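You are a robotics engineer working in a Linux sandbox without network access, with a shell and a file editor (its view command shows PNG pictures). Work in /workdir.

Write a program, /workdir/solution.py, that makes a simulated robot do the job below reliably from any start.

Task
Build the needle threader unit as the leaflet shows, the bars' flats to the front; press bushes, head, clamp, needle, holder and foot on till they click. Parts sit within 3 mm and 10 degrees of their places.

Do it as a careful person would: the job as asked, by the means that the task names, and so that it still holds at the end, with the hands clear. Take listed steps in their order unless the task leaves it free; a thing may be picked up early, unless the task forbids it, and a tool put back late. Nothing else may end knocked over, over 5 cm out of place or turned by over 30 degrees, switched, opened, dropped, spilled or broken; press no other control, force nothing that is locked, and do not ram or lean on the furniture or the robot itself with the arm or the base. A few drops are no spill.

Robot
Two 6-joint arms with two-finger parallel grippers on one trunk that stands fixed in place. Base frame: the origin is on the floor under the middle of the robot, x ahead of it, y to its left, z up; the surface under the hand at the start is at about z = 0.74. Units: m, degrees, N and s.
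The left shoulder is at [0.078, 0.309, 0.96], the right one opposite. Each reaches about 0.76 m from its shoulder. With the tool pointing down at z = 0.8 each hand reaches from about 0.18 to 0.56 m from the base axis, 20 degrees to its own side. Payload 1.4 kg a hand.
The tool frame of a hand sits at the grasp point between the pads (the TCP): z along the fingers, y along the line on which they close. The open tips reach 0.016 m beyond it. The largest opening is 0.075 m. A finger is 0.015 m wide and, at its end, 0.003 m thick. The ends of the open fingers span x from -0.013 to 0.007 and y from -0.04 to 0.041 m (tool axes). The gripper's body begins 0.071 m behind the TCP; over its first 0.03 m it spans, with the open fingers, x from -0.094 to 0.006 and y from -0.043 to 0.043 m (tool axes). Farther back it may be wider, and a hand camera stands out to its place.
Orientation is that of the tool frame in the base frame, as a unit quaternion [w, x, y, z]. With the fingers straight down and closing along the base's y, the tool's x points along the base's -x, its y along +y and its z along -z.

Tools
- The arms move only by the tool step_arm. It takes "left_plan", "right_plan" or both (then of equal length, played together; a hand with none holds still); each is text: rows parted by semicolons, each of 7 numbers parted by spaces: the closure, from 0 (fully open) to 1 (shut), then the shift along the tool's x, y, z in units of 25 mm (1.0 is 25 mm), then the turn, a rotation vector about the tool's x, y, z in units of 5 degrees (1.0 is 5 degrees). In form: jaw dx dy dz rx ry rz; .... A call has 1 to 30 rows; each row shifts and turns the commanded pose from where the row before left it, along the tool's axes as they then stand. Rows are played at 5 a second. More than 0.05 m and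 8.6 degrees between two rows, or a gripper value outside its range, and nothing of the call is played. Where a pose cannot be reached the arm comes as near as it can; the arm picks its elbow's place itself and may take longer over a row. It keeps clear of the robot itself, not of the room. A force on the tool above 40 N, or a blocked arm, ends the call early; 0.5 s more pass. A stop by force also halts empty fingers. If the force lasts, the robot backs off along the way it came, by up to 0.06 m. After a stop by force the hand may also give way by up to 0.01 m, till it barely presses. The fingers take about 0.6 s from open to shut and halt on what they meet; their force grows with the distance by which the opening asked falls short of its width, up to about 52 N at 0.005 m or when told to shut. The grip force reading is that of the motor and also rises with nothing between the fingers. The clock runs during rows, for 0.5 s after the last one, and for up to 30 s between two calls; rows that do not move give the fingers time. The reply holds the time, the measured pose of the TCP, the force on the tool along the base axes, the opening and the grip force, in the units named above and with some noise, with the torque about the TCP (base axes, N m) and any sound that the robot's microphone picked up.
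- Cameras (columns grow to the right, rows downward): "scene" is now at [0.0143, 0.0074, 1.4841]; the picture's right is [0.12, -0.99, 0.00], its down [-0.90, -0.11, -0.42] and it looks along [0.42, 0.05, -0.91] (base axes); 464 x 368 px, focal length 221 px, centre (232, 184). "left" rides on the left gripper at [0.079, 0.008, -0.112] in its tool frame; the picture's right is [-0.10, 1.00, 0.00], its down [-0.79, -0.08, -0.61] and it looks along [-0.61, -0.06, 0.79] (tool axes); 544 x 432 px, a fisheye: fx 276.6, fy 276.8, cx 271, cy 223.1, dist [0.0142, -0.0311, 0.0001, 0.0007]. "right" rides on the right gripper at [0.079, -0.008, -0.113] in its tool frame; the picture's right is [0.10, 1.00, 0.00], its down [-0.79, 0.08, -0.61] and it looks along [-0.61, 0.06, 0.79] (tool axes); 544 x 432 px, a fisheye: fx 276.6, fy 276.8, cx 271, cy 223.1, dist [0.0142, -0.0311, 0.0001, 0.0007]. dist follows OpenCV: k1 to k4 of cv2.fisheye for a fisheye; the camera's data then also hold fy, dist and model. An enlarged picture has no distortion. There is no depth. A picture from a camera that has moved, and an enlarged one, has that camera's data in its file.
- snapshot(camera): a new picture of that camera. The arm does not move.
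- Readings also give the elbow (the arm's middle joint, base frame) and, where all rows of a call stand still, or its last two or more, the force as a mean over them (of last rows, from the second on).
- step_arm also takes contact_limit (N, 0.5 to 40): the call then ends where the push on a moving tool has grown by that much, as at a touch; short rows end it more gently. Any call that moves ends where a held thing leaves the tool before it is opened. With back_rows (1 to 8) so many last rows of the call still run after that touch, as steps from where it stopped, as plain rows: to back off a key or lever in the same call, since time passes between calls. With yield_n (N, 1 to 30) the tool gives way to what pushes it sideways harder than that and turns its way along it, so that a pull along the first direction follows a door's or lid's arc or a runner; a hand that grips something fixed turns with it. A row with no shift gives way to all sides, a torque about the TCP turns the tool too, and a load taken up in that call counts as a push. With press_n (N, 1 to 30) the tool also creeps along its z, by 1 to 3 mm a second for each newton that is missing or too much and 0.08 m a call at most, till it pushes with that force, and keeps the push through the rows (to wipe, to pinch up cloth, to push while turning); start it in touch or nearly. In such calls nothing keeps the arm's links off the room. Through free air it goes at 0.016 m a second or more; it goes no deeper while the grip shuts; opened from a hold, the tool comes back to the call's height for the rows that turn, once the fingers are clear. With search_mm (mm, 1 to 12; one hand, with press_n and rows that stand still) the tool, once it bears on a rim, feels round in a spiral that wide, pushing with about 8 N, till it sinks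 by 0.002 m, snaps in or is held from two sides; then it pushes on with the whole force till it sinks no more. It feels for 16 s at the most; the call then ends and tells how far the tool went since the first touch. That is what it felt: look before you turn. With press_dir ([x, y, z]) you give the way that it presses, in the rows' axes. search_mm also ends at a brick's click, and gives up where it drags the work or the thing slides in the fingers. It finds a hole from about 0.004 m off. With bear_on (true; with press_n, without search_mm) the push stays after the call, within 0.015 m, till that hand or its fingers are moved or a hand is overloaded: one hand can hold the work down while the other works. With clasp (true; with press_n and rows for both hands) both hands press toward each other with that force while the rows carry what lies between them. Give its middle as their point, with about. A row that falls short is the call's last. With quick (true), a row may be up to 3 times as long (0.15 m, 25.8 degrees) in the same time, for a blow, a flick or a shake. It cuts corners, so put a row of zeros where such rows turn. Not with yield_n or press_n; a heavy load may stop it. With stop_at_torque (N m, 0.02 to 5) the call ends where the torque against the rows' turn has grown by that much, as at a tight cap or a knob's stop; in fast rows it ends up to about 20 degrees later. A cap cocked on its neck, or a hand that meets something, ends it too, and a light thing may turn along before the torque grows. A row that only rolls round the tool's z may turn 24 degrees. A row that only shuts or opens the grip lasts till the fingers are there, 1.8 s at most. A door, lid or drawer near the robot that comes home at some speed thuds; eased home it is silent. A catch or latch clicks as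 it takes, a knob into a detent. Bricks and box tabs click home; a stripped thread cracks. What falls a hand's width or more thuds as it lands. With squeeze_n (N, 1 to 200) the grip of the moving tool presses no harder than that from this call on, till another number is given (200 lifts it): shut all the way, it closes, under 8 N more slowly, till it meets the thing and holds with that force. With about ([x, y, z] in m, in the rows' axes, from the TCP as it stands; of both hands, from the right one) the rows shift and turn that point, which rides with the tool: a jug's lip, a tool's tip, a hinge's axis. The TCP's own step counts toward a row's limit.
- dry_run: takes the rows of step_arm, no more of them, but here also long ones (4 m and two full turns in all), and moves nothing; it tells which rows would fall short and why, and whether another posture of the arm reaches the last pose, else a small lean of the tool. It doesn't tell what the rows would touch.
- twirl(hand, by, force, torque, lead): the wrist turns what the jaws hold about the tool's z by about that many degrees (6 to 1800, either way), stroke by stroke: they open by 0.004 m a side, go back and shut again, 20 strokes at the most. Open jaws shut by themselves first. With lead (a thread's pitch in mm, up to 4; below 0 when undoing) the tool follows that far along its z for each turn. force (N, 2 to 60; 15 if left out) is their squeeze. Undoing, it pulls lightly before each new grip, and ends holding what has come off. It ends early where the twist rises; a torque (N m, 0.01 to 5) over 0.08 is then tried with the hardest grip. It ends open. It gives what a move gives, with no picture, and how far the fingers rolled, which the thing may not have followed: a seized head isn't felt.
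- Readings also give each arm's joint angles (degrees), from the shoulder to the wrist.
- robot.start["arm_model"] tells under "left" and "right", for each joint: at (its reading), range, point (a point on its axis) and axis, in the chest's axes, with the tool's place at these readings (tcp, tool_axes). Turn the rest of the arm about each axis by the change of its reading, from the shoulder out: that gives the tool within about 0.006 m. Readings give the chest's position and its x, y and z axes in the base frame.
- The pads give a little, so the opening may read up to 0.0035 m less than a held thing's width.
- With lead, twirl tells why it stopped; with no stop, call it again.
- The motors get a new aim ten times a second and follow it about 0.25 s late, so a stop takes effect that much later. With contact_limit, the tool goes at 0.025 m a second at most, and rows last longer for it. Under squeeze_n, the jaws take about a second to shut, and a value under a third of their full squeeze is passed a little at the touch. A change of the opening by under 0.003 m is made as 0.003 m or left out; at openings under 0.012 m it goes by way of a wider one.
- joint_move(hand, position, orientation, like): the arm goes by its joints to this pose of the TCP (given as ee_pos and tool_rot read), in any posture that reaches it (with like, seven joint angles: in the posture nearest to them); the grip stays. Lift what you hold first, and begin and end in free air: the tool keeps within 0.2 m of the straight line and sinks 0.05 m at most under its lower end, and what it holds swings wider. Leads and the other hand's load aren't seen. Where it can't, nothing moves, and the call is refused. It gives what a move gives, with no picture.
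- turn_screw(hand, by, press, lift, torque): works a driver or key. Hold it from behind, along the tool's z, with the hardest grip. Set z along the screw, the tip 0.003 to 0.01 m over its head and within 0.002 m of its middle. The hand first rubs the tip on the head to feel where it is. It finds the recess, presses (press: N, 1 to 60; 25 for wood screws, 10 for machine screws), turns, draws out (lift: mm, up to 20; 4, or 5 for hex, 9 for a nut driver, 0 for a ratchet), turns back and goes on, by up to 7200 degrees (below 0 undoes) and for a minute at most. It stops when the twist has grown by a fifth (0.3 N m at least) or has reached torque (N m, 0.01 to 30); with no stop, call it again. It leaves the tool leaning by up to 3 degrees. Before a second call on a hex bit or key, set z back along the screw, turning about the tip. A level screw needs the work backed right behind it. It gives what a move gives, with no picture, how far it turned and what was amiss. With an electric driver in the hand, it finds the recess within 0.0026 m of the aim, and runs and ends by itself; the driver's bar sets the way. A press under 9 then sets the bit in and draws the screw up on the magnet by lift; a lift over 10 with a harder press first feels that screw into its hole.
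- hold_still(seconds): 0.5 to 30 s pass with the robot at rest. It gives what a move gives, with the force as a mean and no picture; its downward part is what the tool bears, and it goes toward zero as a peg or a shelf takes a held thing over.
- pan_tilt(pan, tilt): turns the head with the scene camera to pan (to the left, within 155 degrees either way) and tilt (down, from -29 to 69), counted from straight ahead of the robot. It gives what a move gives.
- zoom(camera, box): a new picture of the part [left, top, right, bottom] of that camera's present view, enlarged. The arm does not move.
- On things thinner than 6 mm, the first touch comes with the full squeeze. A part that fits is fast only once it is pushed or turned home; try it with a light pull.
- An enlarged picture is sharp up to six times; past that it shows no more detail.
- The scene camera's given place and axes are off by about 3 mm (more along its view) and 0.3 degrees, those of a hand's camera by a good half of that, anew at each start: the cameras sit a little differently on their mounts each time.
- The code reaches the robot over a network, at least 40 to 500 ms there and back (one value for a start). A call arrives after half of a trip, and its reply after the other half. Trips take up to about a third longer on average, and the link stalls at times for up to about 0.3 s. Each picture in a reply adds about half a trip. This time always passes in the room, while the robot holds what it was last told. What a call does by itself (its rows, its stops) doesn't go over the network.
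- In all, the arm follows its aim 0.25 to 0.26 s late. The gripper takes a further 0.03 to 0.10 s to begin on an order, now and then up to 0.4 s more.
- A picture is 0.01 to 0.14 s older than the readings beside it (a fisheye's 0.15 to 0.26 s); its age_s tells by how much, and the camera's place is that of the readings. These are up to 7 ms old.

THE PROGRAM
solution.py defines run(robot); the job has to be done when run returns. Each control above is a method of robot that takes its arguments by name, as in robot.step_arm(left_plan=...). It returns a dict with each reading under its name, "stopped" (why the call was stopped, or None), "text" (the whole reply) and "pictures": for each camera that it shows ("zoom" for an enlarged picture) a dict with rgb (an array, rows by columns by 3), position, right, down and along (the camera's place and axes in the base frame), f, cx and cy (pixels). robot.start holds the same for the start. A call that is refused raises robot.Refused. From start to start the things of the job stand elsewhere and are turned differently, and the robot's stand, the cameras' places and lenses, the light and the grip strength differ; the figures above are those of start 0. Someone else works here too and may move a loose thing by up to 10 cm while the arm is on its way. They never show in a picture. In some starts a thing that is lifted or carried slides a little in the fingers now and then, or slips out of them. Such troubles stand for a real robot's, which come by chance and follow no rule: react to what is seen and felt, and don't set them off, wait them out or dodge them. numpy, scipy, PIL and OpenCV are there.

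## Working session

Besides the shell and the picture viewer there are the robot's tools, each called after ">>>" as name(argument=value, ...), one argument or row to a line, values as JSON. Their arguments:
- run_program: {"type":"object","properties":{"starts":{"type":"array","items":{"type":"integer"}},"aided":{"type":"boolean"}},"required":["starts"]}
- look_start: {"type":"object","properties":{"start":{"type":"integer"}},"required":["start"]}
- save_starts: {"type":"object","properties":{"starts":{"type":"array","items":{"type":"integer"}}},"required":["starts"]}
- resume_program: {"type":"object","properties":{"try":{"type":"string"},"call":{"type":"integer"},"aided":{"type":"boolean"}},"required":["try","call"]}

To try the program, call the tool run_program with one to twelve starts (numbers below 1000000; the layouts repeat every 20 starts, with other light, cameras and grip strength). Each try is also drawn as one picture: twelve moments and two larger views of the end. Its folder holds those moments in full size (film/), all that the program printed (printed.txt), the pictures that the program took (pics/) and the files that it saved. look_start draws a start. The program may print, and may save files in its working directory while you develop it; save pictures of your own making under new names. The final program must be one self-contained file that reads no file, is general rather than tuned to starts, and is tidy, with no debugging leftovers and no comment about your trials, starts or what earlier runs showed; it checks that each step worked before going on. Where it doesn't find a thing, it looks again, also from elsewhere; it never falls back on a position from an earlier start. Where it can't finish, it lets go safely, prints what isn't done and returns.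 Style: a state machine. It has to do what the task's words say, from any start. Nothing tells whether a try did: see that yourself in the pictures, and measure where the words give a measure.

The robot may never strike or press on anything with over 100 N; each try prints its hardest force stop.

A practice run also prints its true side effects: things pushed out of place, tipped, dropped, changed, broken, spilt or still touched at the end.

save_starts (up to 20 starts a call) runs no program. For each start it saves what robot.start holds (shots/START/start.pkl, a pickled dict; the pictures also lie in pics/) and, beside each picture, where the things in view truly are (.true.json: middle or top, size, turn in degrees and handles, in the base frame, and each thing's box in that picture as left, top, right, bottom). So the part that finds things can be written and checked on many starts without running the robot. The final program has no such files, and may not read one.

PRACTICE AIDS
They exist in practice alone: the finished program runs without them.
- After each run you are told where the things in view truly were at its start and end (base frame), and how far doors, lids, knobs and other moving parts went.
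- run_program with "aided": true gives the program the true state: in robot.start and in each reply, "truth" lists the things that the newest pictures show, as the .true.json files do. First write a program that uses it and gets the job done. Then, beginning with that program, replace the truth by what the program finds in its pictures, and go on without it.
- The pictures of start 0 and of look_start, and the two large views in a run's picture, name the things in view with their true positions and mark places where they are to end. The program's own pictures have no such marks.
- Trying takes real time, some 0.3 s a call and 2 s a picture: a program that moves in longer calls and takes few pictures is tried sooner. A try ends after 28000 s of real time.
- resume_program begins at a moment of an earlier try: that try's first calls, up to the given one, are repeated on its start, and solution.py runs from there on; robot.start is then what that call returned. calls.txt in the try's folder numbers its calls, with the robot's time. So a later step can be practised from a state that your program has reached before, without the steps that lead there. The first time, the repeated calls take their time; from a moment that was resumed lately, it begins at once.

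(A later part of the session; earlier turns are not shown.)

```bash
cd /workdir; wc -l src/*.py; cat dev/build.sh; cat src/s8_job.py
```

```text
  118 src/s1_geometry.py
  180 src/s2_shapes.py
   86 src/s3_model.py
  254 src/s4_vision.py
  296 src/s5_hand.py
  205 src/s6_bench.py
  218 src/s7_plan.py
  284 src/s8_job.py
 1641 total
#!/bin/sh
cat /workdir/src/s[0-9]*.py > /workdir/solution.py


# ---------------------------------------------------------------- the job

HOVER = 4.5


class Job:
    """The state machine. Each state is a method that gives the next one."""

    def __init__(self, robot):
        self.robot, self.bench = robot, Bench(robot)
        self.hands = [Hand(robot, 'left'), Hand(robot, 'right')]
        self.hand = self.part = self.pick = self.place = self.hold = None
        self.tries = self.misses = self.gate = 0

    def run(self, state=None):
        state = state or self.survey
        while state:
            try:
                state = state()
            except (Interrupted, self.robot.Refused) as trouble:
                print(f'{state.__name__} was cut short: {trouble}')
                state = self.recover if state != self.recover else self.finish

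    # seeing

    def held(self, hand):
        return next((part for part in self.bench.parts if part.parent is hand.tool), None)

    def look(self, hand, places=None, size=130, free=(), but=None):
        """Corrects the hand's pose, and those of the free parts, by a picture: a whole one, or one enlarged round some places."""
        view = hand.view(None if places is None else hand.lens.box_round(places, size))
        hand.tool.cov = hand.errors.predict(hand.q)
        bodies = [body for body in self.bench.things(but) if view.takes_in(body)]
        rods = [body for body in self.bench.rods if body.done and body in bodies]
        for body in rods:
            body.local, body.cov = body.seat, spread([0.2, 0.2, 0.05], [0.35, 0.35, 2])
        fit = Fit([view], bodies, bodies + hand.screens, [hand.tool, *free])
        fit.solve(rods)
        hand.errors.correct(hand.q, hand.tool.local, fit.cov[:6, :6])
        for k, part in enumerate(free, 1):
            part.cov = fit.cov[6 * k:6 * k + 6, 6 * k:6 * k + 6]
        return fit

    def see_part(self):
        """Looks at the part that is to be picked up; tells whether it is there."""
        part, loose = self.part, self.part.parent is None
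        if loose:
            part.cov = part.cov + lying_spread(part.local, 0.5, 2)
        fit = self.look(self.hand, carry(part.world(), part.grip), 160, [part] if loose else [])
        if loose and part.local[2, 2] > 0.95:
            part.local = upright(part.local)
        return fit.support([part])[0] > 0.17

    def see_held(self, whole=False):
        """Looks at the held part and the frame, and notices if the part has slid in the fingers."""
        hand, part = self.hand, self.part
        part.local, part.cov = self.hold
        fit = self.look(hand, None if whole else [part.world()[:3, 3] + 8 * UP, carry(self.bench.frame.world(), (0, 5, 96))], free=[part])
        steady, (support, count) = part.local, fit.support([part])
        part.local, part.cov = self.hold[0], self.hold[1] + sliding_spread(part.local)
        other = Fit(fit.views, [part], fit.obstacles, [part])
        other.solve()
        if other.support([part])[0] > support + 0.1 + 6 / (count + 1):
            self.hold = part.local, other.cov + spread(0.3, 0.6)
        else:
            part.local = steady

    # moving

    def go(self, hand, goal):
        held = self.held(hand)
        path = Space(self.bench.obstacles(held)).route(hand, goal, hand.gap, held)
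        if path is None:
            raise Interrupted('no free way')
        hand.travel(path)

    def park(self, hand):
        if np.abs(hand.q - hand.rest).max() > 10 * DEG:
            self.go(hand, hand.errors.true_pose(hand.rest))

    # states

    def survey(self):
        for hand in self.hands:
            hand.jump(hand.rest)
        if not self.bench.find_board():
            return self.finish
        for hand in self.hands:
            hand.calibrate()
            for y, height, yaw in ((110, 240, -20), (170, 200, 10)):
                x = min(self.bench.board.local[0, 3] - 70, 380)
                self.go(hand, pose((x, self.bench.board.local[1, 3] + y * hand.side, BOARD_HEIGHT + height), tool_axes(yaw * hand.side, 15)))
                self.look(hand)
            self.park(hand)
        return self.choose

    def choose(self):
        self.part, self.tries = next((part for part in self.bench.parts if not part.done), None), 0
        if self.part is None:
            return self.finish
        return self.plan if self.part.known else self.search

    def search(self):
        for hand in self.hands:
            self.park(hand)
        loose = [part for part in self.bench.parts if part.shape is self.part.shape and not part.done]
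        for part in loose:
            part.known = False
        for part, (quality, place) in zip(loose, self.bench.scan(self.part, [])):
            part.parent, part.local, part.known = None, place, True
            part.cov = lying_spread(place, 3, 8)
        return self.plan if self.part.known else self.finish

    def plan(self):
        stations = plan_transfer(self.bench, self.hands, self.part)
        if stations is None:
            return self.finish
        self.pick, self.place = stations
        self.hand = self.pick.hand
        return self.approach

    def approach(self):
        hand, part = self.hand, self.part
        self.park(self.hands[hand is self.hands[0]])
        hand.jump(hand.q)
        hand.open_to(self.pick.opening)
        self.go(hand, self.pick.backed(part.world() @ self.pick.grip))
        self.look(hand, but=part if part.parent is None else None)
        return self.grasp if self.see_part() else self.search

    def grasp(self):
        hand, part = self.hand, self.part
        point = carry(inverse(self.pick.grip), part.grip)
        near = self.pick.backed(part.world() @ self.pick.grip, 14)
        hand.slide(near)
        hand.settle(near, point, 2 * np.eye(3), 4)
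        hand.slide(part.world() @ self.pick.grip, 3)
        for attempt in range(3):
            off = hand.settle(part.world() @ self.pick.grip, point, self.pick.slack() * (1 if attempt else 1.4), 2.5 if part.yaws else 8)
            if attempt and off < 2:
                break
            self.see_part()
        hand.grip(200 if part.press else 20)
        hand.heard = ''
        if not hand.holds(part.width):
            raise Interrupted(f'the fingers closed to {hand.gap:.1f} mm')
        part.cov = spread([0.15, 0.15, 0.05], 0.5) if part.parent else part.cov + lying_spread(part.local, 0.7, 2)
        self.look(hand, carry(part.world(), part.grip), 160, [part])
        part.attach(hand.tool, part.cov + spread(0.2, 0.5))
        self.hold = part.local, part.cov
        return self.lift

    def lift(self):
        self.hand.slide(raised(self.hand.tool.local, self.part.lift + 5), 4, free=False)
        return self.carry

    def target(self, height):
        """The tool's pose that holds the part so high over its seat."""
        axes = (self.place.tool @ inverse(self.pick.grip))[:3, :3]
        return pose(self.bench.seat_place(self.part, height), axes) @ inverse(self.part.local)

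    def depth(self):
        """How far the part is over its seat."""
        return self.part.world()[2, 3] - self.bench.seat_place(self.part)[2]

    def carry(self):
        self.gate, self.misses = self.part.entry - self.part.seat[2, 3], 0
        self.go(self.hand, self.target(self.gate + 14))
        self.see_held(whole=True)
        self.see_held()
        return self.align

    def align(self):
        """Brings the part to a few mm short of the gate, on the arc along which the shoulder alone will lower it."""
        hand, part = self.hand, self.part
        for attempt in range(4):
            goal, point = self.target(self.gate), part.local[:3, 3]
            way = unit(hand.miss(goal, point)[1][:3, 1])
            goal = pose(-HOVER * way) @ goal
            if attempt == 0:
                hand.slide(pose(-way) @ goal, 3)
            if hand.settle(goal, point, 0.5 * np.eye(3) + 1.6 * np.outer(way, way), 2.5 if part.yaws else 30) < 2 and attempt:
                break
            self.see_held()
        return self.engage

    def coax(self, height):
        """Lowers the part by the shoulder alone, and stirs it where it bears on a rim; tells whether it got below that height."""
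        hand, base = self.hand, self.hand.q
        rate = -hand.miss(hand.tool.local, self.part.local[:3, 3])[1][2, 1]
        turns = hand.lead(np.ones(6), base)[1] + np.array([-0.5, *(self.depth() - height + np.array([0, 2.5, 5]))]) / rate
        for first, last in zip(turns, turns[1:]):
            if self.depth() > height:
                hand.play([base + np.eye(6)[1] * angle for angle in np.linspace(first, last, 4)])
        for radius in (0.5, 1.2, 2):
            if self.depth() > height:
                hand.wiggle(radius)
        return self.depth() <= height

    def engage(self):
        if self.coax(self.gate - 2.5):
            return self.insert
        return self.press if self.part.press and self.depth() < self.gate - 1.2 else self.back_off

    def back_off(self):
        self.misses += 1
        if self.misses > 5:
            return self.finish
        self.hand.slide(raised(self.hand.tool.local, self.gate + 10 - self.depth()), 3, free=False)
        self.see_held(whole=True)
        self.see_held()
        return self.align

    def insert(self):
        hand, part = self.hand, self.part
        while self.depth() > 0.8:
            before = self.depth()
            hand.slide(self.target(max(before - 15, -1)), 3, free=False)
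            if before - self.depth() < min(4, before / 3):
                if self.depth() < 3.5:
                    break
                self.gate = self.depth()
                if not self.coax(self.gate - 2):
                    return self.press if part.press else self.back_off
        return self.press if part.press else self.release

    def press(self):
        hand, part = self.hand, self.part
        base = hand.q
        for force in PUSH * np.array([0.2, 0.4, 0.6, 0.8, 1, 1.12, 1.24]):
            if hand.clicked():
                break
            hand.play([base + hand.pushing(part.local[:3, 3], force)] * 3)
        hand.play([(hand.aim + base) / 2, base, base])
        return self.release if hand.clicked() else self.back_off

    def release(self):
        hand, part = self.hand, self.part
        hand.open_to(self.place.opening)
        seated = pose(self.bench.seat_place(part), upright(part.world())[:3, :3])
        part.parent, part.local = None, seated
        part.attach(self.bench.named[part.onto], spread([0.3, 0.3, 2], [1, 1, 3]))
        hand.slide(self.place.backed(hand.tool.local))
        return self.check

    def check(self):
        part = self.part
        seated, top = part.local, carry(part.world(), (0, 0, part.shape.bounds[1][2]))
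        self.look(self.hand, [top, carry(self.bench.frame.world(), (0, 5, 96))], 130, [part])
        part.local = stepped(seated, step_between(seated, part.local) * [0, 0, 0, 0, 0, 1])
        part.done, part.weight = True, 0.15 if 'spring' in part.name else 1
        return self.choose

    def recover(self):
        hand, part = self.hand, self.part
        self.tries += 1
        hand.wait(0.5)
        if self.tries > 4:
            return self.finish
        if part.parent is hand.tool and hand.holds(part.width):
            hand.slide(raised(hand.tool.local, 25), 4, free=False)
            return self.carry
        if part.parent is hand.tool:
            part.parent, part.known = None, False
        hand.open_to(self.pick.opening)
        hand.slide(self.pick.backed(hand.tool.local))
        return self.plan if part.known else self.search

    def finish(self):
        missing = [part.name for part in self.bench.parts if not part.done]
        print('Not done: ' + ', '.join(missing) if missing else 'The unit is built.')


def sliding_spread(held):
    """The covariance, in its own axes, of a part that may slide and swivel between the pads; held is its pose in the tool's axes."""
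    back = held[:3, :3].T
    shift = np.block([[back, back @ np.cross(np.eye(3), held[:3, 3] - [0, 0, 10]).T], [np.zeros((3, 3)), back]])
    return shift @ spread([2, 0.1, 2], [0.3, 4, 0.3]) @ shift.T


def run(robot):
    Job(robot).run()
```

```bash
cd /workdir; cat src/s1*.py src/s3*.py
```

```text
import re
from itertools import islice, product

import numpy as np
import cv2
from scipy.linalg import block_diag
from scipy.spatial import ConvexHull
from scipy.spatial.transform import Rotation

DEG = np.pi / 180
UP = np.array([0.0, 0.0, 1.0])


# ---------------------------------------------------------------- poses (mm, radians)

def pose(place=(0, 0, 0), axes=None):
    result = np.eye(4)
    result[:3, 3] = place
    if axes is not None:
        result[:3, :3] = axes
    return result


def turn(vector):
    return cv2.Rodrigues(np.array(vector, float))[0]


def inverse(T):
    return pose(-T[:3, :3].T @ T[:3, 3], T[:3, :3].T)


def carry(T, points):
    return np.asarray(points, float) @ T[:3, :3].T + T[:3, 3]


def stepped(T, step):
    """T shifted by step[:3] and turned by step[3:], both in its own axes."""
    return T @ pose(step[:3], turn(step[3:]))


def step_between(A, B):
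    D = inverse(A) @ B
    return np.r_[D[:3, 3], Rotation.from_matrix(D[:3, :3]).as_rotvec()]


def raised(T, height):
    return pose(UP * height) @ T


def unit(v):
    return v / np.maximum(np.linalg.norm(v, axis=-1, keepdims=True), 1e-9)


def spread(shift, degrees):
    """Covariance of a pose from the standard deviations of its shift and its turn."""
    return np.diag(np.r_[np.ones(3) * shift, np.ones(3) * degrees * DEG] ** 2)


# ---------------------------------------------------------------- arm kinematics (side: +1 left, -1 right)

JOINT_RANGE = np.array([[-148, 173], [-88, 118], [38, 175], [-88, 88], [2, 178], [-118, 118]]) * DEG
UPPER_ARM, FOREARM, FOREARM_BEND = 264.0, np.hypot(245, 60), np.arctan2(60, 245)


def about(axis, angle):
    return turn(np.eye(3)[axis] * angle)


def tool_axes(yaw, lean):
    """Fingers down, then leaning forward by lean, then swung about the vertical by yaw (degrees)."""
    return about(2, yaw * DEG) @ about(1, np.pi - lean * DEG)


def joint_frames(side, q):
    """The point and the axis of each joint, and the tool's pose."""
    swing = about(2, q[0])
    out, across = swing[:, 0], swing[:, 1]
    elbow_angle, wrist_angle = q[1] + q[2] - FOREARM_BEND, q[1] + q[2] + q[3] - np.pi / 2
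    base = np.array([60.0, 300 * side, 960])
    shoulder = base + 20 * out
    elbow = shoulder + UPPER_ARM * (np.sin(q[1]) * out + np.cos(q[1]) * UP)
    wrist = elbow + FOREARM * (np.sin(elbow_angle) * out + np.cos(elbow_angle) * UP)
    link = swing @ about(1, wrist_angle)
    centre = wrist + 74 * link[:, 0]
    axes = link @ about(2, np.pi / 2 - q[4]) @ about(0, q[5]) @ about(1, np.pi / 2)
    return (np.array([base, shoulder, elbow, wrist, centre, centre]), np.array([UP, across, across, across, -link[:, 2], axes[:, 2]]),
            pose(centre + axes @ [44, 0, 166.3], axes))


def forward(side, q):
    return joint_frames(side, q)[2]


def jacobian(side, q):
    """Shift and turn of the tool, in base axes, for each joint's turn."""
    points, axes, tool = joint_frames(side, q)
    return np.r_[np.cross(axes, tool[:3, 3] - points).T, axes.T]


def joints(side, T):
    """The joint angles for a tool pose, or None where the arm is too short."""
    centre = carry(T, [-44, 0, -166.3]) - [60, 300 * side, 960]
    swing = np.arctan2(centre[1], centre[0])
    M = about(2, -swing) @ T[:3, :3] @ about(1, -np.pi / 2)
    wrist_angle = np.arctan2(-M[2, 0], M[0, 0])
    out, up = np.hypot(*centre[:2]) - 20 - 74 * np.cos(wrist_angle), centre[2] + 74 * np.sin(wrist_angle)
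    cosine = (out ** 2 + up ** 2 - UPPER_ARM ** 2 - FOREARM ** 2) / (2 * UPPER_ARM * FOREARM)
    if abs(cosine) > 1:
        return None
    bend = np.arccos(cosine)
    shoulder = np.arctan2(out, up) - np.arctan2(FOREARM * np.sin(bend), UPPER_ARM + FOREARM * cosine)
    elbow = bend + FOREARM_BEND
    return np.array([swing, shoulder, elbow, wrist_angle - shoulder - elbow + np.pi / 2, np.arccos(M[1, 0]), np.arctan2(-M[1, 2], M[1, 1])])


def joint_margin(q):
    """How far, in degrees, the joints stay from their stops; q may be None for a pose beyond reach."""
    return -99.0 if q is None else min((q - JOINT_RANGE[:, 0]).min(), (JOINT_RANGE[:, 1] - q).min()) / DEG


# ---------------------------------------------------------------- the kit (mm; x to the rear, y to the left, z up)

TABLE = -13.0
BOARD_HEIGHT = 753.0


def make_shapes():
    return dict(
        mat=Shape(box(-174, 120, -306, 296, -3, 0.2)),
        room=Shape(box(-500, 500, -900, 900, -40, TABLE), box(-178, 124, -310, 300, TABLE, -3), beam(215, -40, 20, 335, -40, 280, 560, 30)),
        frame=Shape(box(-55, 55, -75, 75, 0.2, 14, 6, 0, 1),
                    box(-21, 34, -32, 42, 14.2, 26, 4, 0, 0.5), box(-21, 34, -32, 42, 26, 35, 4, 0, 0.5),
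                    box(31, 42, -32, 42, 14.2, 96, 1, 0, 0.8), box(12, 31, 36, 42, 35, 86.5, 0.5),
                    box(-21, 40, -32, 42, 86.5, 96, 4, 0, 0.8), rod(-8, 32, 4, 96, 130, 0, 0.8),
                    hole(-2, -12, 11.8, 96, 1, 12), hole(17, -12, 11.8, 96, 1, 12), hole(-8, 16, 5.5, 96, 1, 12),
                    hole(-2, -12, 7.75, 35, 1.1, 12, 2.7), hole(17, -12, 7.75, 35, 1.1, 12, 2.7), hole(-8, 16, 5.5, 35, 1, 12, 1.95),
                    rod(24, 12, 6.8, 96, 96.7), rod(24, 34, 6.8, 96, 96.7)),
        stands=Shape(rod(0, -135, 11, 0.2, 8.2), rod(0, -200, 13, 0.2, 8.2), rod(0, -265, 11, 0.2, 8.2), rod(70, 200, 10.5, 0.2, 8.2), rod(0, 225, 9, 0.2, 8.2),
                     rod(-60, -135, 11, 0.2, 8.2), rod(-60, -200, 13, 0.2, 8.2), rod(-60, -265, 13, 0.2, 8.2), rod(-60, 135, 9.2, 0.2, 8.2),
                     rod(0, 135, 9.2, 0.2, 8.2), rod(0, 151, 9, 0.2, 8.2), box(-4, 4, 161, 169, 0.2, 8.2), box(-64, -56, 143, 149, 0.2, 9),
                     box(57, 83, 122, 148, 0.2, 24.2, 3, 0, 0.9), box(57, 83, -148, -122, 0.2, 24.2, 3, 0, 0.9), box(57, 83, -213, -187, 0.2, 24.2, 3, 0, 0.9),
                     box(-129, -111, -144, -126, 0.2, 8.2, 3, 0, 0.8),
                     box(-133, -107, 122, 148, 0.2, 12.2, 3, 0, 0.8), hole(-120, 135, 12.5, 12.2, 0.9, 12),
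                     box(-133, -107, 172, 198, 0.2, 12.2, 3, 0, 0.8), hole(-120, 185, 12.5, 12.2, 0.9, 12)),
        bush=Shape(rod(0, 0, 11.1, 0, 9, 0.6), rod(0, 0, 16, 9, 17, 0.4, 0.4), hole(0, 0, 7.35, 17, 1.25)),
        shaft=Shape(rod(0, 0, 4.8, 0, 109, 0.5, 0.3, 12, 1.6), rod(0, 0, 3.5, 109, 117.6, 0, 0.5, 12, 1.1)),
        needle_bar=Shape(rod(0, 0, 7, 0, 122, 0.6, 0.4, 12, 2.4), rod(0, 0, 5.2, 122, 130.5, 0, 0.6, 12, 1.7)),
        presser_bar=Shape(rod(0, 0, 7, 0, 156, 0.6, 0.4, 12, 2.4), rod(0, 0, 5.2, 156, 164.5, 0, 0.6, 12, 1.7)),
        oil_ring=Shape(rod(0, 0, 14, 0, 7, 0.6, 0.7), hole(0, 0, 7.5, 7, 0.8)),
        presser_collar=Shape(rod(0, 0, 14, 0, 8, 0.4, 0.4), hole(0, 0, 7.4, 8, 0.8)),
        stop_collar=Shape(rod(0, 0, 11, 0, 8, 0.4, 0.4), hole(0, 0, 5.2, 8, 0.8)),
        presser_spring=Shape(coil(11.3, 1.2, 0.6, 33.4, 9.5, 0.5)),
        return_spring=Shape(coil(8.85, 0.9, 0.5, 21.5, 7.5, 0.5)),
        lever=Shape(box(-6.3, 6.3, -6.5, 21.5, 0, 8, 6, 0.4, 0.5), box(-6, 6, 20.5, 36, 0, 9.8, 1.3, 1, 1), hole(0, 0, 5.55, 8, 0.6, 12), hole(0, 16, 5, 8, 0.6, 12)),
        head=Shape(rod(0, 0, 8.8, 0, 11.9, 0.3, 0.3), box(-3.4, 2.9, 3.6, 15, 0.9, 12, 0.8, 0.7, 0.7), box(-1.3, 1.4, -13.2, -4, 1.4, 8.2),
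                   beam(-0.6, -12, 4.6, 12.8, -19.8, 4.6, 2.6, 6.4), box(7.5, 13.4, -22.4, -17.7, 8, 11.8), box(-4.4, -2.6, -12.3, -7.1, 5, 10.8)),
        clamp=Shape(box(-5, 5, -6.5, 6.5, 0, 9, 1.3, 0.3, 0.3), box(-5, 5, -6.5, 6.5, 9, 17.9, 1.3, 0, 0.3), hole(0, 0, 2.4, 17.9, 1.6, 8),
                    pin(0, 12.9, 4, -13.4, -6.5), pin(0, 12.9, 7.1, -18.5, -13.4)),
        needle=Shape(rod(0, 0, 2, 0, 12.7, 0.2, 0.3), rod(0, 0, 1, 12.7, 37.7, 0, 0.4)),
        holder=Shape(box(-6, 6, -6, 6, 0, 9, 1, 0.4, 0), box(-12.9, 5.9, -6, 6, 9, 14, 0.7, 0.4, 0.5), rod(-7.5, 0, 6, 14, 19.5, 0, 0.6, 12, 2),
                     box(5.8, 9.5, -2, 2, 4, 13, 0.5, 0.4, 0.4)),
        foot=Shape(box(-5.5, 5.5, -5.9, 5.9, 0, 7, 1), box(-6.7, 10.7, -7.8, 7.8, 7, 8.7), box(-15.9, -6.6, 2.5, 7.8, 7, 8.7), box(-15.9, -6.6, -7.8, -2.5, 7, 8.7),
                   beam(-15.5, 5.15, 8, -21.1, 5.15, 4.8, 5.2, 2), beam(-15.5, -5.15, 8, -21.1, -5.15, 4.8, 5.2, 2)),
    )


class Part(Body):
    """A part of the unit and how it is handled.

    home and seat: where its origin, the foot of its axis, is on the board and in the frame
    onto: what carries it; entry: the height of its origin when the two first meet
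    grip: where the fingers' lowest corner goes; width: what they then hold
    yaws: the directions from which it may be gripped, or None for a round part
    lift: the rise that frees it from its stand; press: the push (N) that sends it home with a click, if any
    """

    def __init__(self, name, home, seat, onto, entry, grip, width, yaws=None, lift=18, press=0):
        super().__init__(name, pose(home or (0, 0, 0)))
        self.home, self.seat, self.onto, self.gate = home, pose(seat), onto, entry - seat[2]
        self.grip, self.width, self.yaws, self.lift, self.press = np.array(grip, float), width, yaws, lift, press
        self.known, self.done = home is not None, False


def make_parts():
    """The parts in the leaflet's order."""
    bar, square, across = range(-32, 33, 8), (0,), (-90, 90)
    return [
        Part('rear bush', None, (17, -12, 87), 'frame', 96, (0, 0, 10.6), 16, press=27),
        Part('front bush', None, (-2, -12, 87), 'frame', 96, (0, 0, 10.6), 16, press=27),
        Part('presser bar', (70, -200, 0.2), (17, -12, 26), 'frame', 104, (0, 0, 90), 7, bar, lift=34),
        Part('needle bar', (70, -135, 0.2), (-2, -12, 26), 'frame', 104, (0, 0, 86), 7, bar, lift=34),
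        Part('shaft', (70, 135, 0.2), (-8, 16, 26), 'frame', 96, (0, 0, 92), 4.8, bar, lift=34),
        Part('presser spring', (0, -200, 8.2), (17, -12, 104), 'presser bar', 190.5, (0, 0, 16), 12.5, lift=30),
        Part('return spring', (70, 200, 8.2), (-8, 16, 96), 'shaft', 143.5, (0, 0, 8), 9.8, lift=25),
        Part('oil ring', (0, -135, 8.2), (-2, -12, 104), 'needle bar', 156.5, (0, 0, 1.3), 14),
        Part('lever', (0, 135, 8.2), (-8, 16, 118), 'shaft', 143.5, (0, 14.75, -1), 42.5, square),
        Part('presser collar', (0, -265, 8.2), (17, -12, 138), 'presser bar', 190.5, (0, 0, 1.3), 14),
        Part('stop collar', (0, 225, 8.2), (-8, 16, 126), 'shaft', 143.5, (0, 0, 1.6), 11),
        Part('head', (-60, 135, 8.2), (-8, 16, 135), 'shaft', 143.5, (0, 0, 2), 8.8, across, press=23),
        Part('clamp', (-60, -135, 8.2), (-2, -12, 148), 'needle bar', 156.5, (0, -6, 6), 25, square, press=23),
        Part('needle', (-120, -135, 0.2), (-2, -12, 158.3), 'clamp', 166, (0, 0, 9.8), 2, (*bar, *across), press=17),
        Part('holder', (-60, -200, 8.2), (17, -12, 182), 'presser bar', 190.5, (0, 0, 2), 12, square, press=23),
        Part('foot', (-60, -265, 8.2), (9.5, -12, 196), 'holder', 201.5, (0, 0, 1.6), 15.6, square, press=23),
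    ]
```

```bash
cd /workdir; cat src/s5*.py
```

```text
# ---------------------------------------------------------------- the hands

OPENING = 75.0
STIFFNESS = np.array([80, 80, 80, 10, 10, 10]) * 1000.0         # N mm per radian
LAG = np.array([[0.48, 1.45, 0.85, 1.15, 1.25, 0.8], [0.48, 1.85, 1.35, 1.2, 1.25, 0.9]]) * DEG    # how far a sliding joint trails its aim, each way
TUG = np.array([[0.7, 1.8, 1.55, 1.75, 1.5, 1.15], [0.7, 2.3, 1.7, 1.8, 1.5, 1.1]]) * DEG        # the tug of one row that just breaks it loose
SCATTER = np.array([0.08, 0.13, 0.13, 0.14, 0.1, 0.08]) * DEG     # how much the step that follows a tug varies
BACKLASH = np.array([0.1, 0, 0, 0, 0.06, 0.03]) * DEG
FLEX = 0.04                                                      # the share of a motor's pull that shows in its reading alone
FINGER_SECTIONS = ((15.5, -3.6, 6.2, 0, 3), (4.4, -15, 6.3, 0, 4.9), (-11.7, -32, 6.3, 0.4, 7.7), (-52, -75, 7, 2.7, 23.8), (-68, -88, 7, 2.7, 24))


def drag(q):
    """How the joints' friction compares with the usual: the shoulder's grows with its load."""
    return 1 + np.eye(6)[1] * 0.75 * (np.sin(q[1]) - 0.45)


def finger_shape(sign):
    rings = [[(x, sign * y, z) for x, y in ((back, inner), (front, inner), (front, outer), (back, outer))]
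             for z, back, front, inner, outer in FINGER_SECTIONS]
    return Shape(Solid(rings[:3]), Solid(rings[2:]))


def palm_shape(side):
    """The gripper's body, the wrist and the camera on its stalk."""
    return Shape(box(-96, 8, -46, 46, -105, -69), box(-83, 0, -39, 39, -215, -105),
                 box(62, 96, 7 * side - 16, 7 * side + 16, -134, -100), beam(-10, 7 * side, -170, 79, 7 * side, -122, 20, 20))


class ArmErrors:
    """A Kalman filter for how the hand's true pose differs from the one that the motors report.

    Its state: joint offsets, joint sag, a twist of the tool, a shift of the base, and a
    remainder that fades as the hand moves on.
    """

    REMAINDER = spread(1.2, 0.3)

    def __init__(self, side):
        self.side, self.state, self.last = side, np.zeros(30), None
        self.cov = block_diag(np.eye(6) * (1.5 * DEG) ** 2, np.eye(6) * (0.7 * DEG) ** 2, spread(6, 3), spread(4, 0.3), self.REMAINDER)

    def fade(self, T):
        step = np.full(6, np.inf) if self.last is None else step_between(self.last, T)
        return np.exp(-np.linalg.norm(step[:3]) / 400 - np.linalg.norm(step[3:]) / 1.5)

    def true_pose(self, q):
        offsets, sag, twist, base, remainder = self.state.reshape(5, 6)
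        bent = forward(self.side, q + offsets + sag * jacobian(self.side, q)[2] / 400)
        return stepped(stepped(np.eye(4), base) @ bent, twist + remainder * self.fade(forward(self.side, q)))

    def joints_for(self, T):
        """The readings at which the hand truly has this pose, or None beyond its reach."""
        read = T
        for _ in range(3):
            q = joints(self.side, read)
            if q is None:
                return None
            read = read @ inverse(self.true_pose(q)) @ T
        return joints(self.side, read)

    def doubt(self):
        """Allows for a knock: the board may have slid, or the arm have shifted in its play."""
        self.cov[18:, 18:] += block_diag(spread([8, 8, 0.5], [0.05, 0.05, 1]), spread(3, 0.7))

    def predict(self, q):
        """Carries the filter to these readings; gives the covariance of the hand's pose."""
        T, J = forward(self.side, q), jacobian(self.side, q)
        fade, self.last = self.fade(T), T
        scale = np.r_[np.ones(24), np.full(6, fade)]
        self.state, self.cov = self.state * scale, self.cov * np.outer(scale, scale)
        back = block_diag(T[:3, :3].T, T[:3, :3].T)
        play = back @ J * (0.6 * BACKLASH + 0.025 * DEG)
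        self.cov[24:, 24:] += (1 - fade ** 2) * self.REMAINDER + spread(0.15, 0.05) + play @ play.T
        base = np.block([[np.eye(3), np.cross(np.eye(3), T[:3, 3]).T], [np.zeros((3, 3)), np.eye(3)]])
        self.rates = np.c_[back @ J, back @ J * J[2] / 400, np.eye(6), back @ base, np.eye(6)]
        return self.rates @ self.cov @ self.rates.T

    def correct(self, q, seen, cov):
        """Takes in the pose and covariance that a fit made of the predicted ones."""
        before = self.rates @ self.cov @ self.rates.T
        gain = self.cov @ self.rates.T @ np.linalg.inv(before)
        for _ in range(3):
            self.state = self.state + gain @ step_between(self.true_pose(q), seen)
        self.cov = self.cov - gain @ (before - cov) @ gain.T


class Interrupted(Exception):
    """A call to the robot ended before its last row."""


class Hand:
    """One arm, steered in joint angles, with its gripper and camera."""

    def __init__(self, robot, name):
        self.robot, self.name, self.side = robot, name, 1 if name == 'left' else -1
        self.errors = ArmErrors(self.side)
        self.tool = Body(name, np.eye(4), None, palm_shape(self.side))
        self.fingers = [Body('finger', np.eye(4), self.tool, finger_shape(sign)) for sign in (1, -1)]
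        self.screens = self.fingers + [Body('palm', np.eye(4), self.tool, Shape(box(-100, 12, -52, 52, -105, -66)))]
        self.rest = joints(self.side, pose((250, 520 * self.side, 1000), tool_axes(45 * self.side, 10)))
        self.lag, self.tug = LAG.copy(), TUG.copy()
        self.closure, self.aim = 0.0, None
        self.clicks = 0     # push fits heard going home, less those heard coming out
        self.take(robot.start)
        self.mount = inverse(forward(self.side, self.q)) @ camera_pose(robot.start['pictures'][name])
        self.camera = Body('camera', self.mount, self.tool)
        self.lens = View(robot.start['pictures'][name], self.camera)

    # readings

    def take(self, reply):
        """Takes in a reply; the joint angles are coarse, so the tool's position refines them."""
        self.posture = reply[self.name + '_joint angles']
        mirror = np.array([1, 0, 0, 0, 1, 1]) * (self.side > 0)
        angles = (np.delete(self.posture, 2) * (1 - 2 * mirror) + 180 * mirror * np.eye(6)[4]) * DEG
        J, miss = jacobian(self.side, angles)[:3], np.array(reply[self.name + '_ee_pos']) * 1000 - forward(self.side, angles)[:3, 3]
        self.locate(angles + J.T @ np.linalg.solve(J @ J.T + np.eye(3) * 150 ** 2, miss))
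        self.gap = reply[self.name + '_finger_gap'] * 1000
        sounds = ''.join(re.findall('heard:.*', reply.get('text', '')))
        self.clicks += len(re.findall('click|snap', sounds)) - sounds.count('pop')
        self.force = np.array(reply.get(self.name + '_mean force', reply[self.name + '_force']))
        self.fingers[0].local, self.fingers[1].local = pose((0, self.gap / 2, 0)), pose((0, -self.gap / 2, 0))

    def locate(self, reading):
        """Takes in the angles that the motors report; with no aim known, the aim is taken to be there."""
        self.aim = reading if self.aim is None else self.aim
        pull = self.aim - reading
        self.q = reading - FLEX * pull - BACKLASH * np.clip(pull / (0.35 * LAG[0]), -1, 1)
        self.tool.local = self.errors.true_pose(self.q)
        self.misread = inverse(self.tool.local) @ forward(self.side, reading)


    def holds(self, width):
        return max(width - 3.5, 0.2) < self.gap < width + 1.5

    def margin(self, T):
        """How far, in degrees, the joints stay from their stops when the hand has this pose."""
        return joint_margin(joints(self.side, T @ self.misread))

    def view(self, box=None):
        """A new picture, whole or enlarged."""
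        if box is None:
            picture = self.robot.snapshot(camera=self.name)['pictures'][self.name]
        else:
            picture = self.robot.zoom(camera=self.name, box=box)['pictures']['zoom']
        self.locate(joints(self.side, camera_pose(picture) @ inverse(self.mount)))
        return View(picture, self.camera)

    def calibrate(self):
        """Finds how the camera sits on its mount from the outlines of the fingers."""
        self.camera.cov = spread([1.5, 1.5, 3], 0.17)
        for gap in (45, 14):
            self.open_to(gap)
            self.wait(0.5)
            fit = Fit([self.view([172, 160, 372, 360])], self.fingers, self.fingers, [self.camera])
            fit.solve()
            self.camera.cov = fit.cov + spread(0.1, 0.01)

    # calls

    def play(self, aims, **options):
        """Sends one row for each of the joint aims."""
        rows = []
        for aim in aims:
            aim = np.clip(aim, JOINT_RANGE[:, 0] + DEG, JOINT_RANGE[:, 1] - DEG)
            step = step_between(forward(self.side, self.aim), forward(self.side, aim))
            count = int(max(np.linalg.norm(step[:3]) / 40, np.linalg.norm(step[3:]) / (6.5 * DEG))) + 1
            poses = [forward(self.side, q) for q in np.linspace(self.aim, aim, count + 1)]
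            rows += [step_between(*pair) / np.repeat([25, 5 * DEG], 3) for pair in zip(poses, poses[1:])]
            self.aim = aim
        astray = False
        for first in range(0, len(rows), 30):
            plan = '; '.join(' '.join(f'{value:.5f}' for value in (self.closure, *row)) for row in rows[first:first + 30])
            reply = self.robot.step_arm(**{self.name + '_plan': plan}, **options)
            self.aim = None if reply['stopped'] else self.aim
            self.take(reply)
            if reply['stopped']:
                self.wait(0.5)
                self.jump(self.q)
                raise Interrupted(reply['stopped'])
            astray |= 'out of reach' in reply['text']
        if astray:
            self.jump(self.q)

    def wait(self, seconds):
        self.take(self.robot.hold_still(seconds=seconds))

    def jump(self, q):
        """Goes to these joint angles by the robot's own path, which also settles where its aim is."""
        T = forward(self.side, q)
        x, y, z, w = Rotation.from_matrix(T[:3, :3]).as_quat()
        reply = self.robot.joint_move(hand=self.name, position=list(T[:3, 3] / 1000), orientation=[w, x, y, z], like=list(self.posture))
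        self.aim = q
        self.take(reply)

    def open_to(self, gap):
        self.closure = float(np.clip(1 - gap / OPENING, 0, 1))
        self.play([self.aim] * 3)

    def grip(self, force):
        self.closure = 1.0
        self.play([self.aim] * 7, squeeze_n=force)

    # motions

    def lead(self, change, q):
        """How far ahead the joints must aim to make this change."""
        return np.where(change > 0, *self.lag) * drag(q) * np.clip(change / (0.3 * DEG), -1, 1)

    def leg(self, start, end, pace):
        """Aims that ease the joints from start to end, at about pace mm a row."""
        step = step_between(forward(self.side, start), forward(self.side, end))
        count = int(max(np.linalg.norm(step[:3]), 250 * np.abs(end - start).max()) / pace) + 2
        shares = np.linspace(0, 1, count + 1)
        lead = self.lead(end - start, end)
        return [start + 0.8 * self.lead(end - start, start)] + [start + lead + (end - start) * (s + s * s * (3 - 2 * s)) / 2 for s in shares[1:]] + [end + lead]

    def learn(self, change, end):
        """Corrects the lags by how far short of its end a free motion stopped."""
        for row, sign in enumerate((1, -1)):
            self.lag[row] = np.clip(self.lag[row] + 0.45 * sign * (end - self.q) * (sign * change > 0.4 * DEG), 0.4 * LAG[row], 1.8 * LAG[row])

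    def travel(self, path, pace=20):
        """Follows the path and comes to rest at its end."""
        starts = [self.q] + path[:-1]
        aims = [aim for start, end in zip(starts, path) for aim in self.leg(start, end, pace)]
        self.play(aims + [aims[-1], path[-1] + 0.3 * (aims[-1] - path[-1])])
        self.learn(path[-1] - starts[-1], path[-1])

    def slide(self, goal, pace=5, free=True):
        """Goes to the goal in a straight line."""
        start = self.tool.local
        step = step_between(start, goal)
        count = int(max(np.linalg.norm(step[:3]), 200 * np.linalg.norm(step[3:])) / pace) + 2
        path = [self.errors.joints_for(stepped(start, step * share)) for share in np.linspace(0, 1, count + 1)]
        if any(q is None for q in path):
            raise Interrupted('out of reach')
        leads = self.lead(np.diff(path, axis=0) * count, path[-1])
        aims = [path[0] + 0.8 * leads[0], *(path[1:] + leads)]
        self.play(aims + [aims[-1], aims[-1], path[-1] + 0.3 * leads[-1]])
        if free:
            self.learn(path[-1] - path[0], path[-1])

    def miss(self, goal, point):
        """What the hand lacks of the goal at a point (tool axes), and how each joint moves it there."""
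        T, J = self.tool.local, jacobian(self.side, self.q)
        J[:3] += np.cross(J[3:].T, T[:3, :3] @ point).T
        return np.r_[carry(goal, point) - carry(T, point), T[:3, :3] @ step_between(T, goal)[3:]], J

    def jerk(self, change):
        """The offsets of the aims, for one row, that shift the joints by this little."""
        return np.sign(change) * np.where(change > 0, *self.tug) * drag(self.q) + change / 0.85

    def nudge(self, change):
        """Shifts the joints a little by a short tug, and learns from the outcome how hard to tug."""
        base = self.q
        self.play([base + self.jerk(change), base + change, base + change])
        if np.abs(self.q - base - change).max() > 2.5 * DEG:
            return self.jump(self.q)
        short = (change - self.q + base) * np.sign(change)
        more = np.where(short > 0.75 * np.abs(change), 0.3 * DEG + 0.5 * short, 0.6 * short)
        self.tug = np.clip(self.tug + np.array([change > 0, change < 0]) * more, 0.5 * TUG, 2 * TUG)

    def settle(self, goal, point, slack, twist=2.5):
        """Nudges a point of the hand to where the goal has it; gives how far it was off, counted in slacks.

        The columns of slack span the error that may stay; twist is the turn about the vertical that may stay, in degrees.
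        """
        scale = block_diag(np.linalg.inv(slack), np.diag(1 / (np.array([1.4, 1.4, twist]) * DEG)))
        first = np.linalg.norm(scale @ self.miss(goal, point)[0])
        for attempt in range(14):
            wanted, rates = (scale @ term for term in self.miss(goal, point))
            choices = []
            for subset in range(1, 64):
                used = rates * (subset >> np.arange(6) & 1)
                change = np.linalg.lstsq(used, wanted, rcond=None)[0]
                noise = np.linalg.norm(used, axis=0) * (SCATTER + 0.1 * np.abs(change))
                choices.append((np.sum((used @ change - wanted) ** 2) + 0.5 * noise @ noise, change * (np.abs(change) > 0.05 * DEG)))
            left, change = min(choices, key=lambda choice: choice[0])
            if wanted @ wanted < max(1 + attempt / 10, left + 0.2) or not change.any():
                break
            self.nudge(change * min(0.9, 1.5 * DEG / np.abs(change).max()))
        return first

    def wiggle(self, radius):
        """Stirs the fingertips round a small square with the wrist, while the aims' push goes on."""
        base = self.aim
        steps = [self.jerk(np.eye(6)[joint] * sign * radius / lever) for sign in (1, -1, 0.3) for joint, lever in ((3, 240), (4, 180))]
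        self.play([aim for step in steps for aim in (base + step, base)] + [base])

    def pushing(self, point, force):
        """The offsets of the joints' aims that make a point of the hand push straight down."""
        return -force * self.miss(self.tool.local, point)[1][2] / STIFFNESS
```

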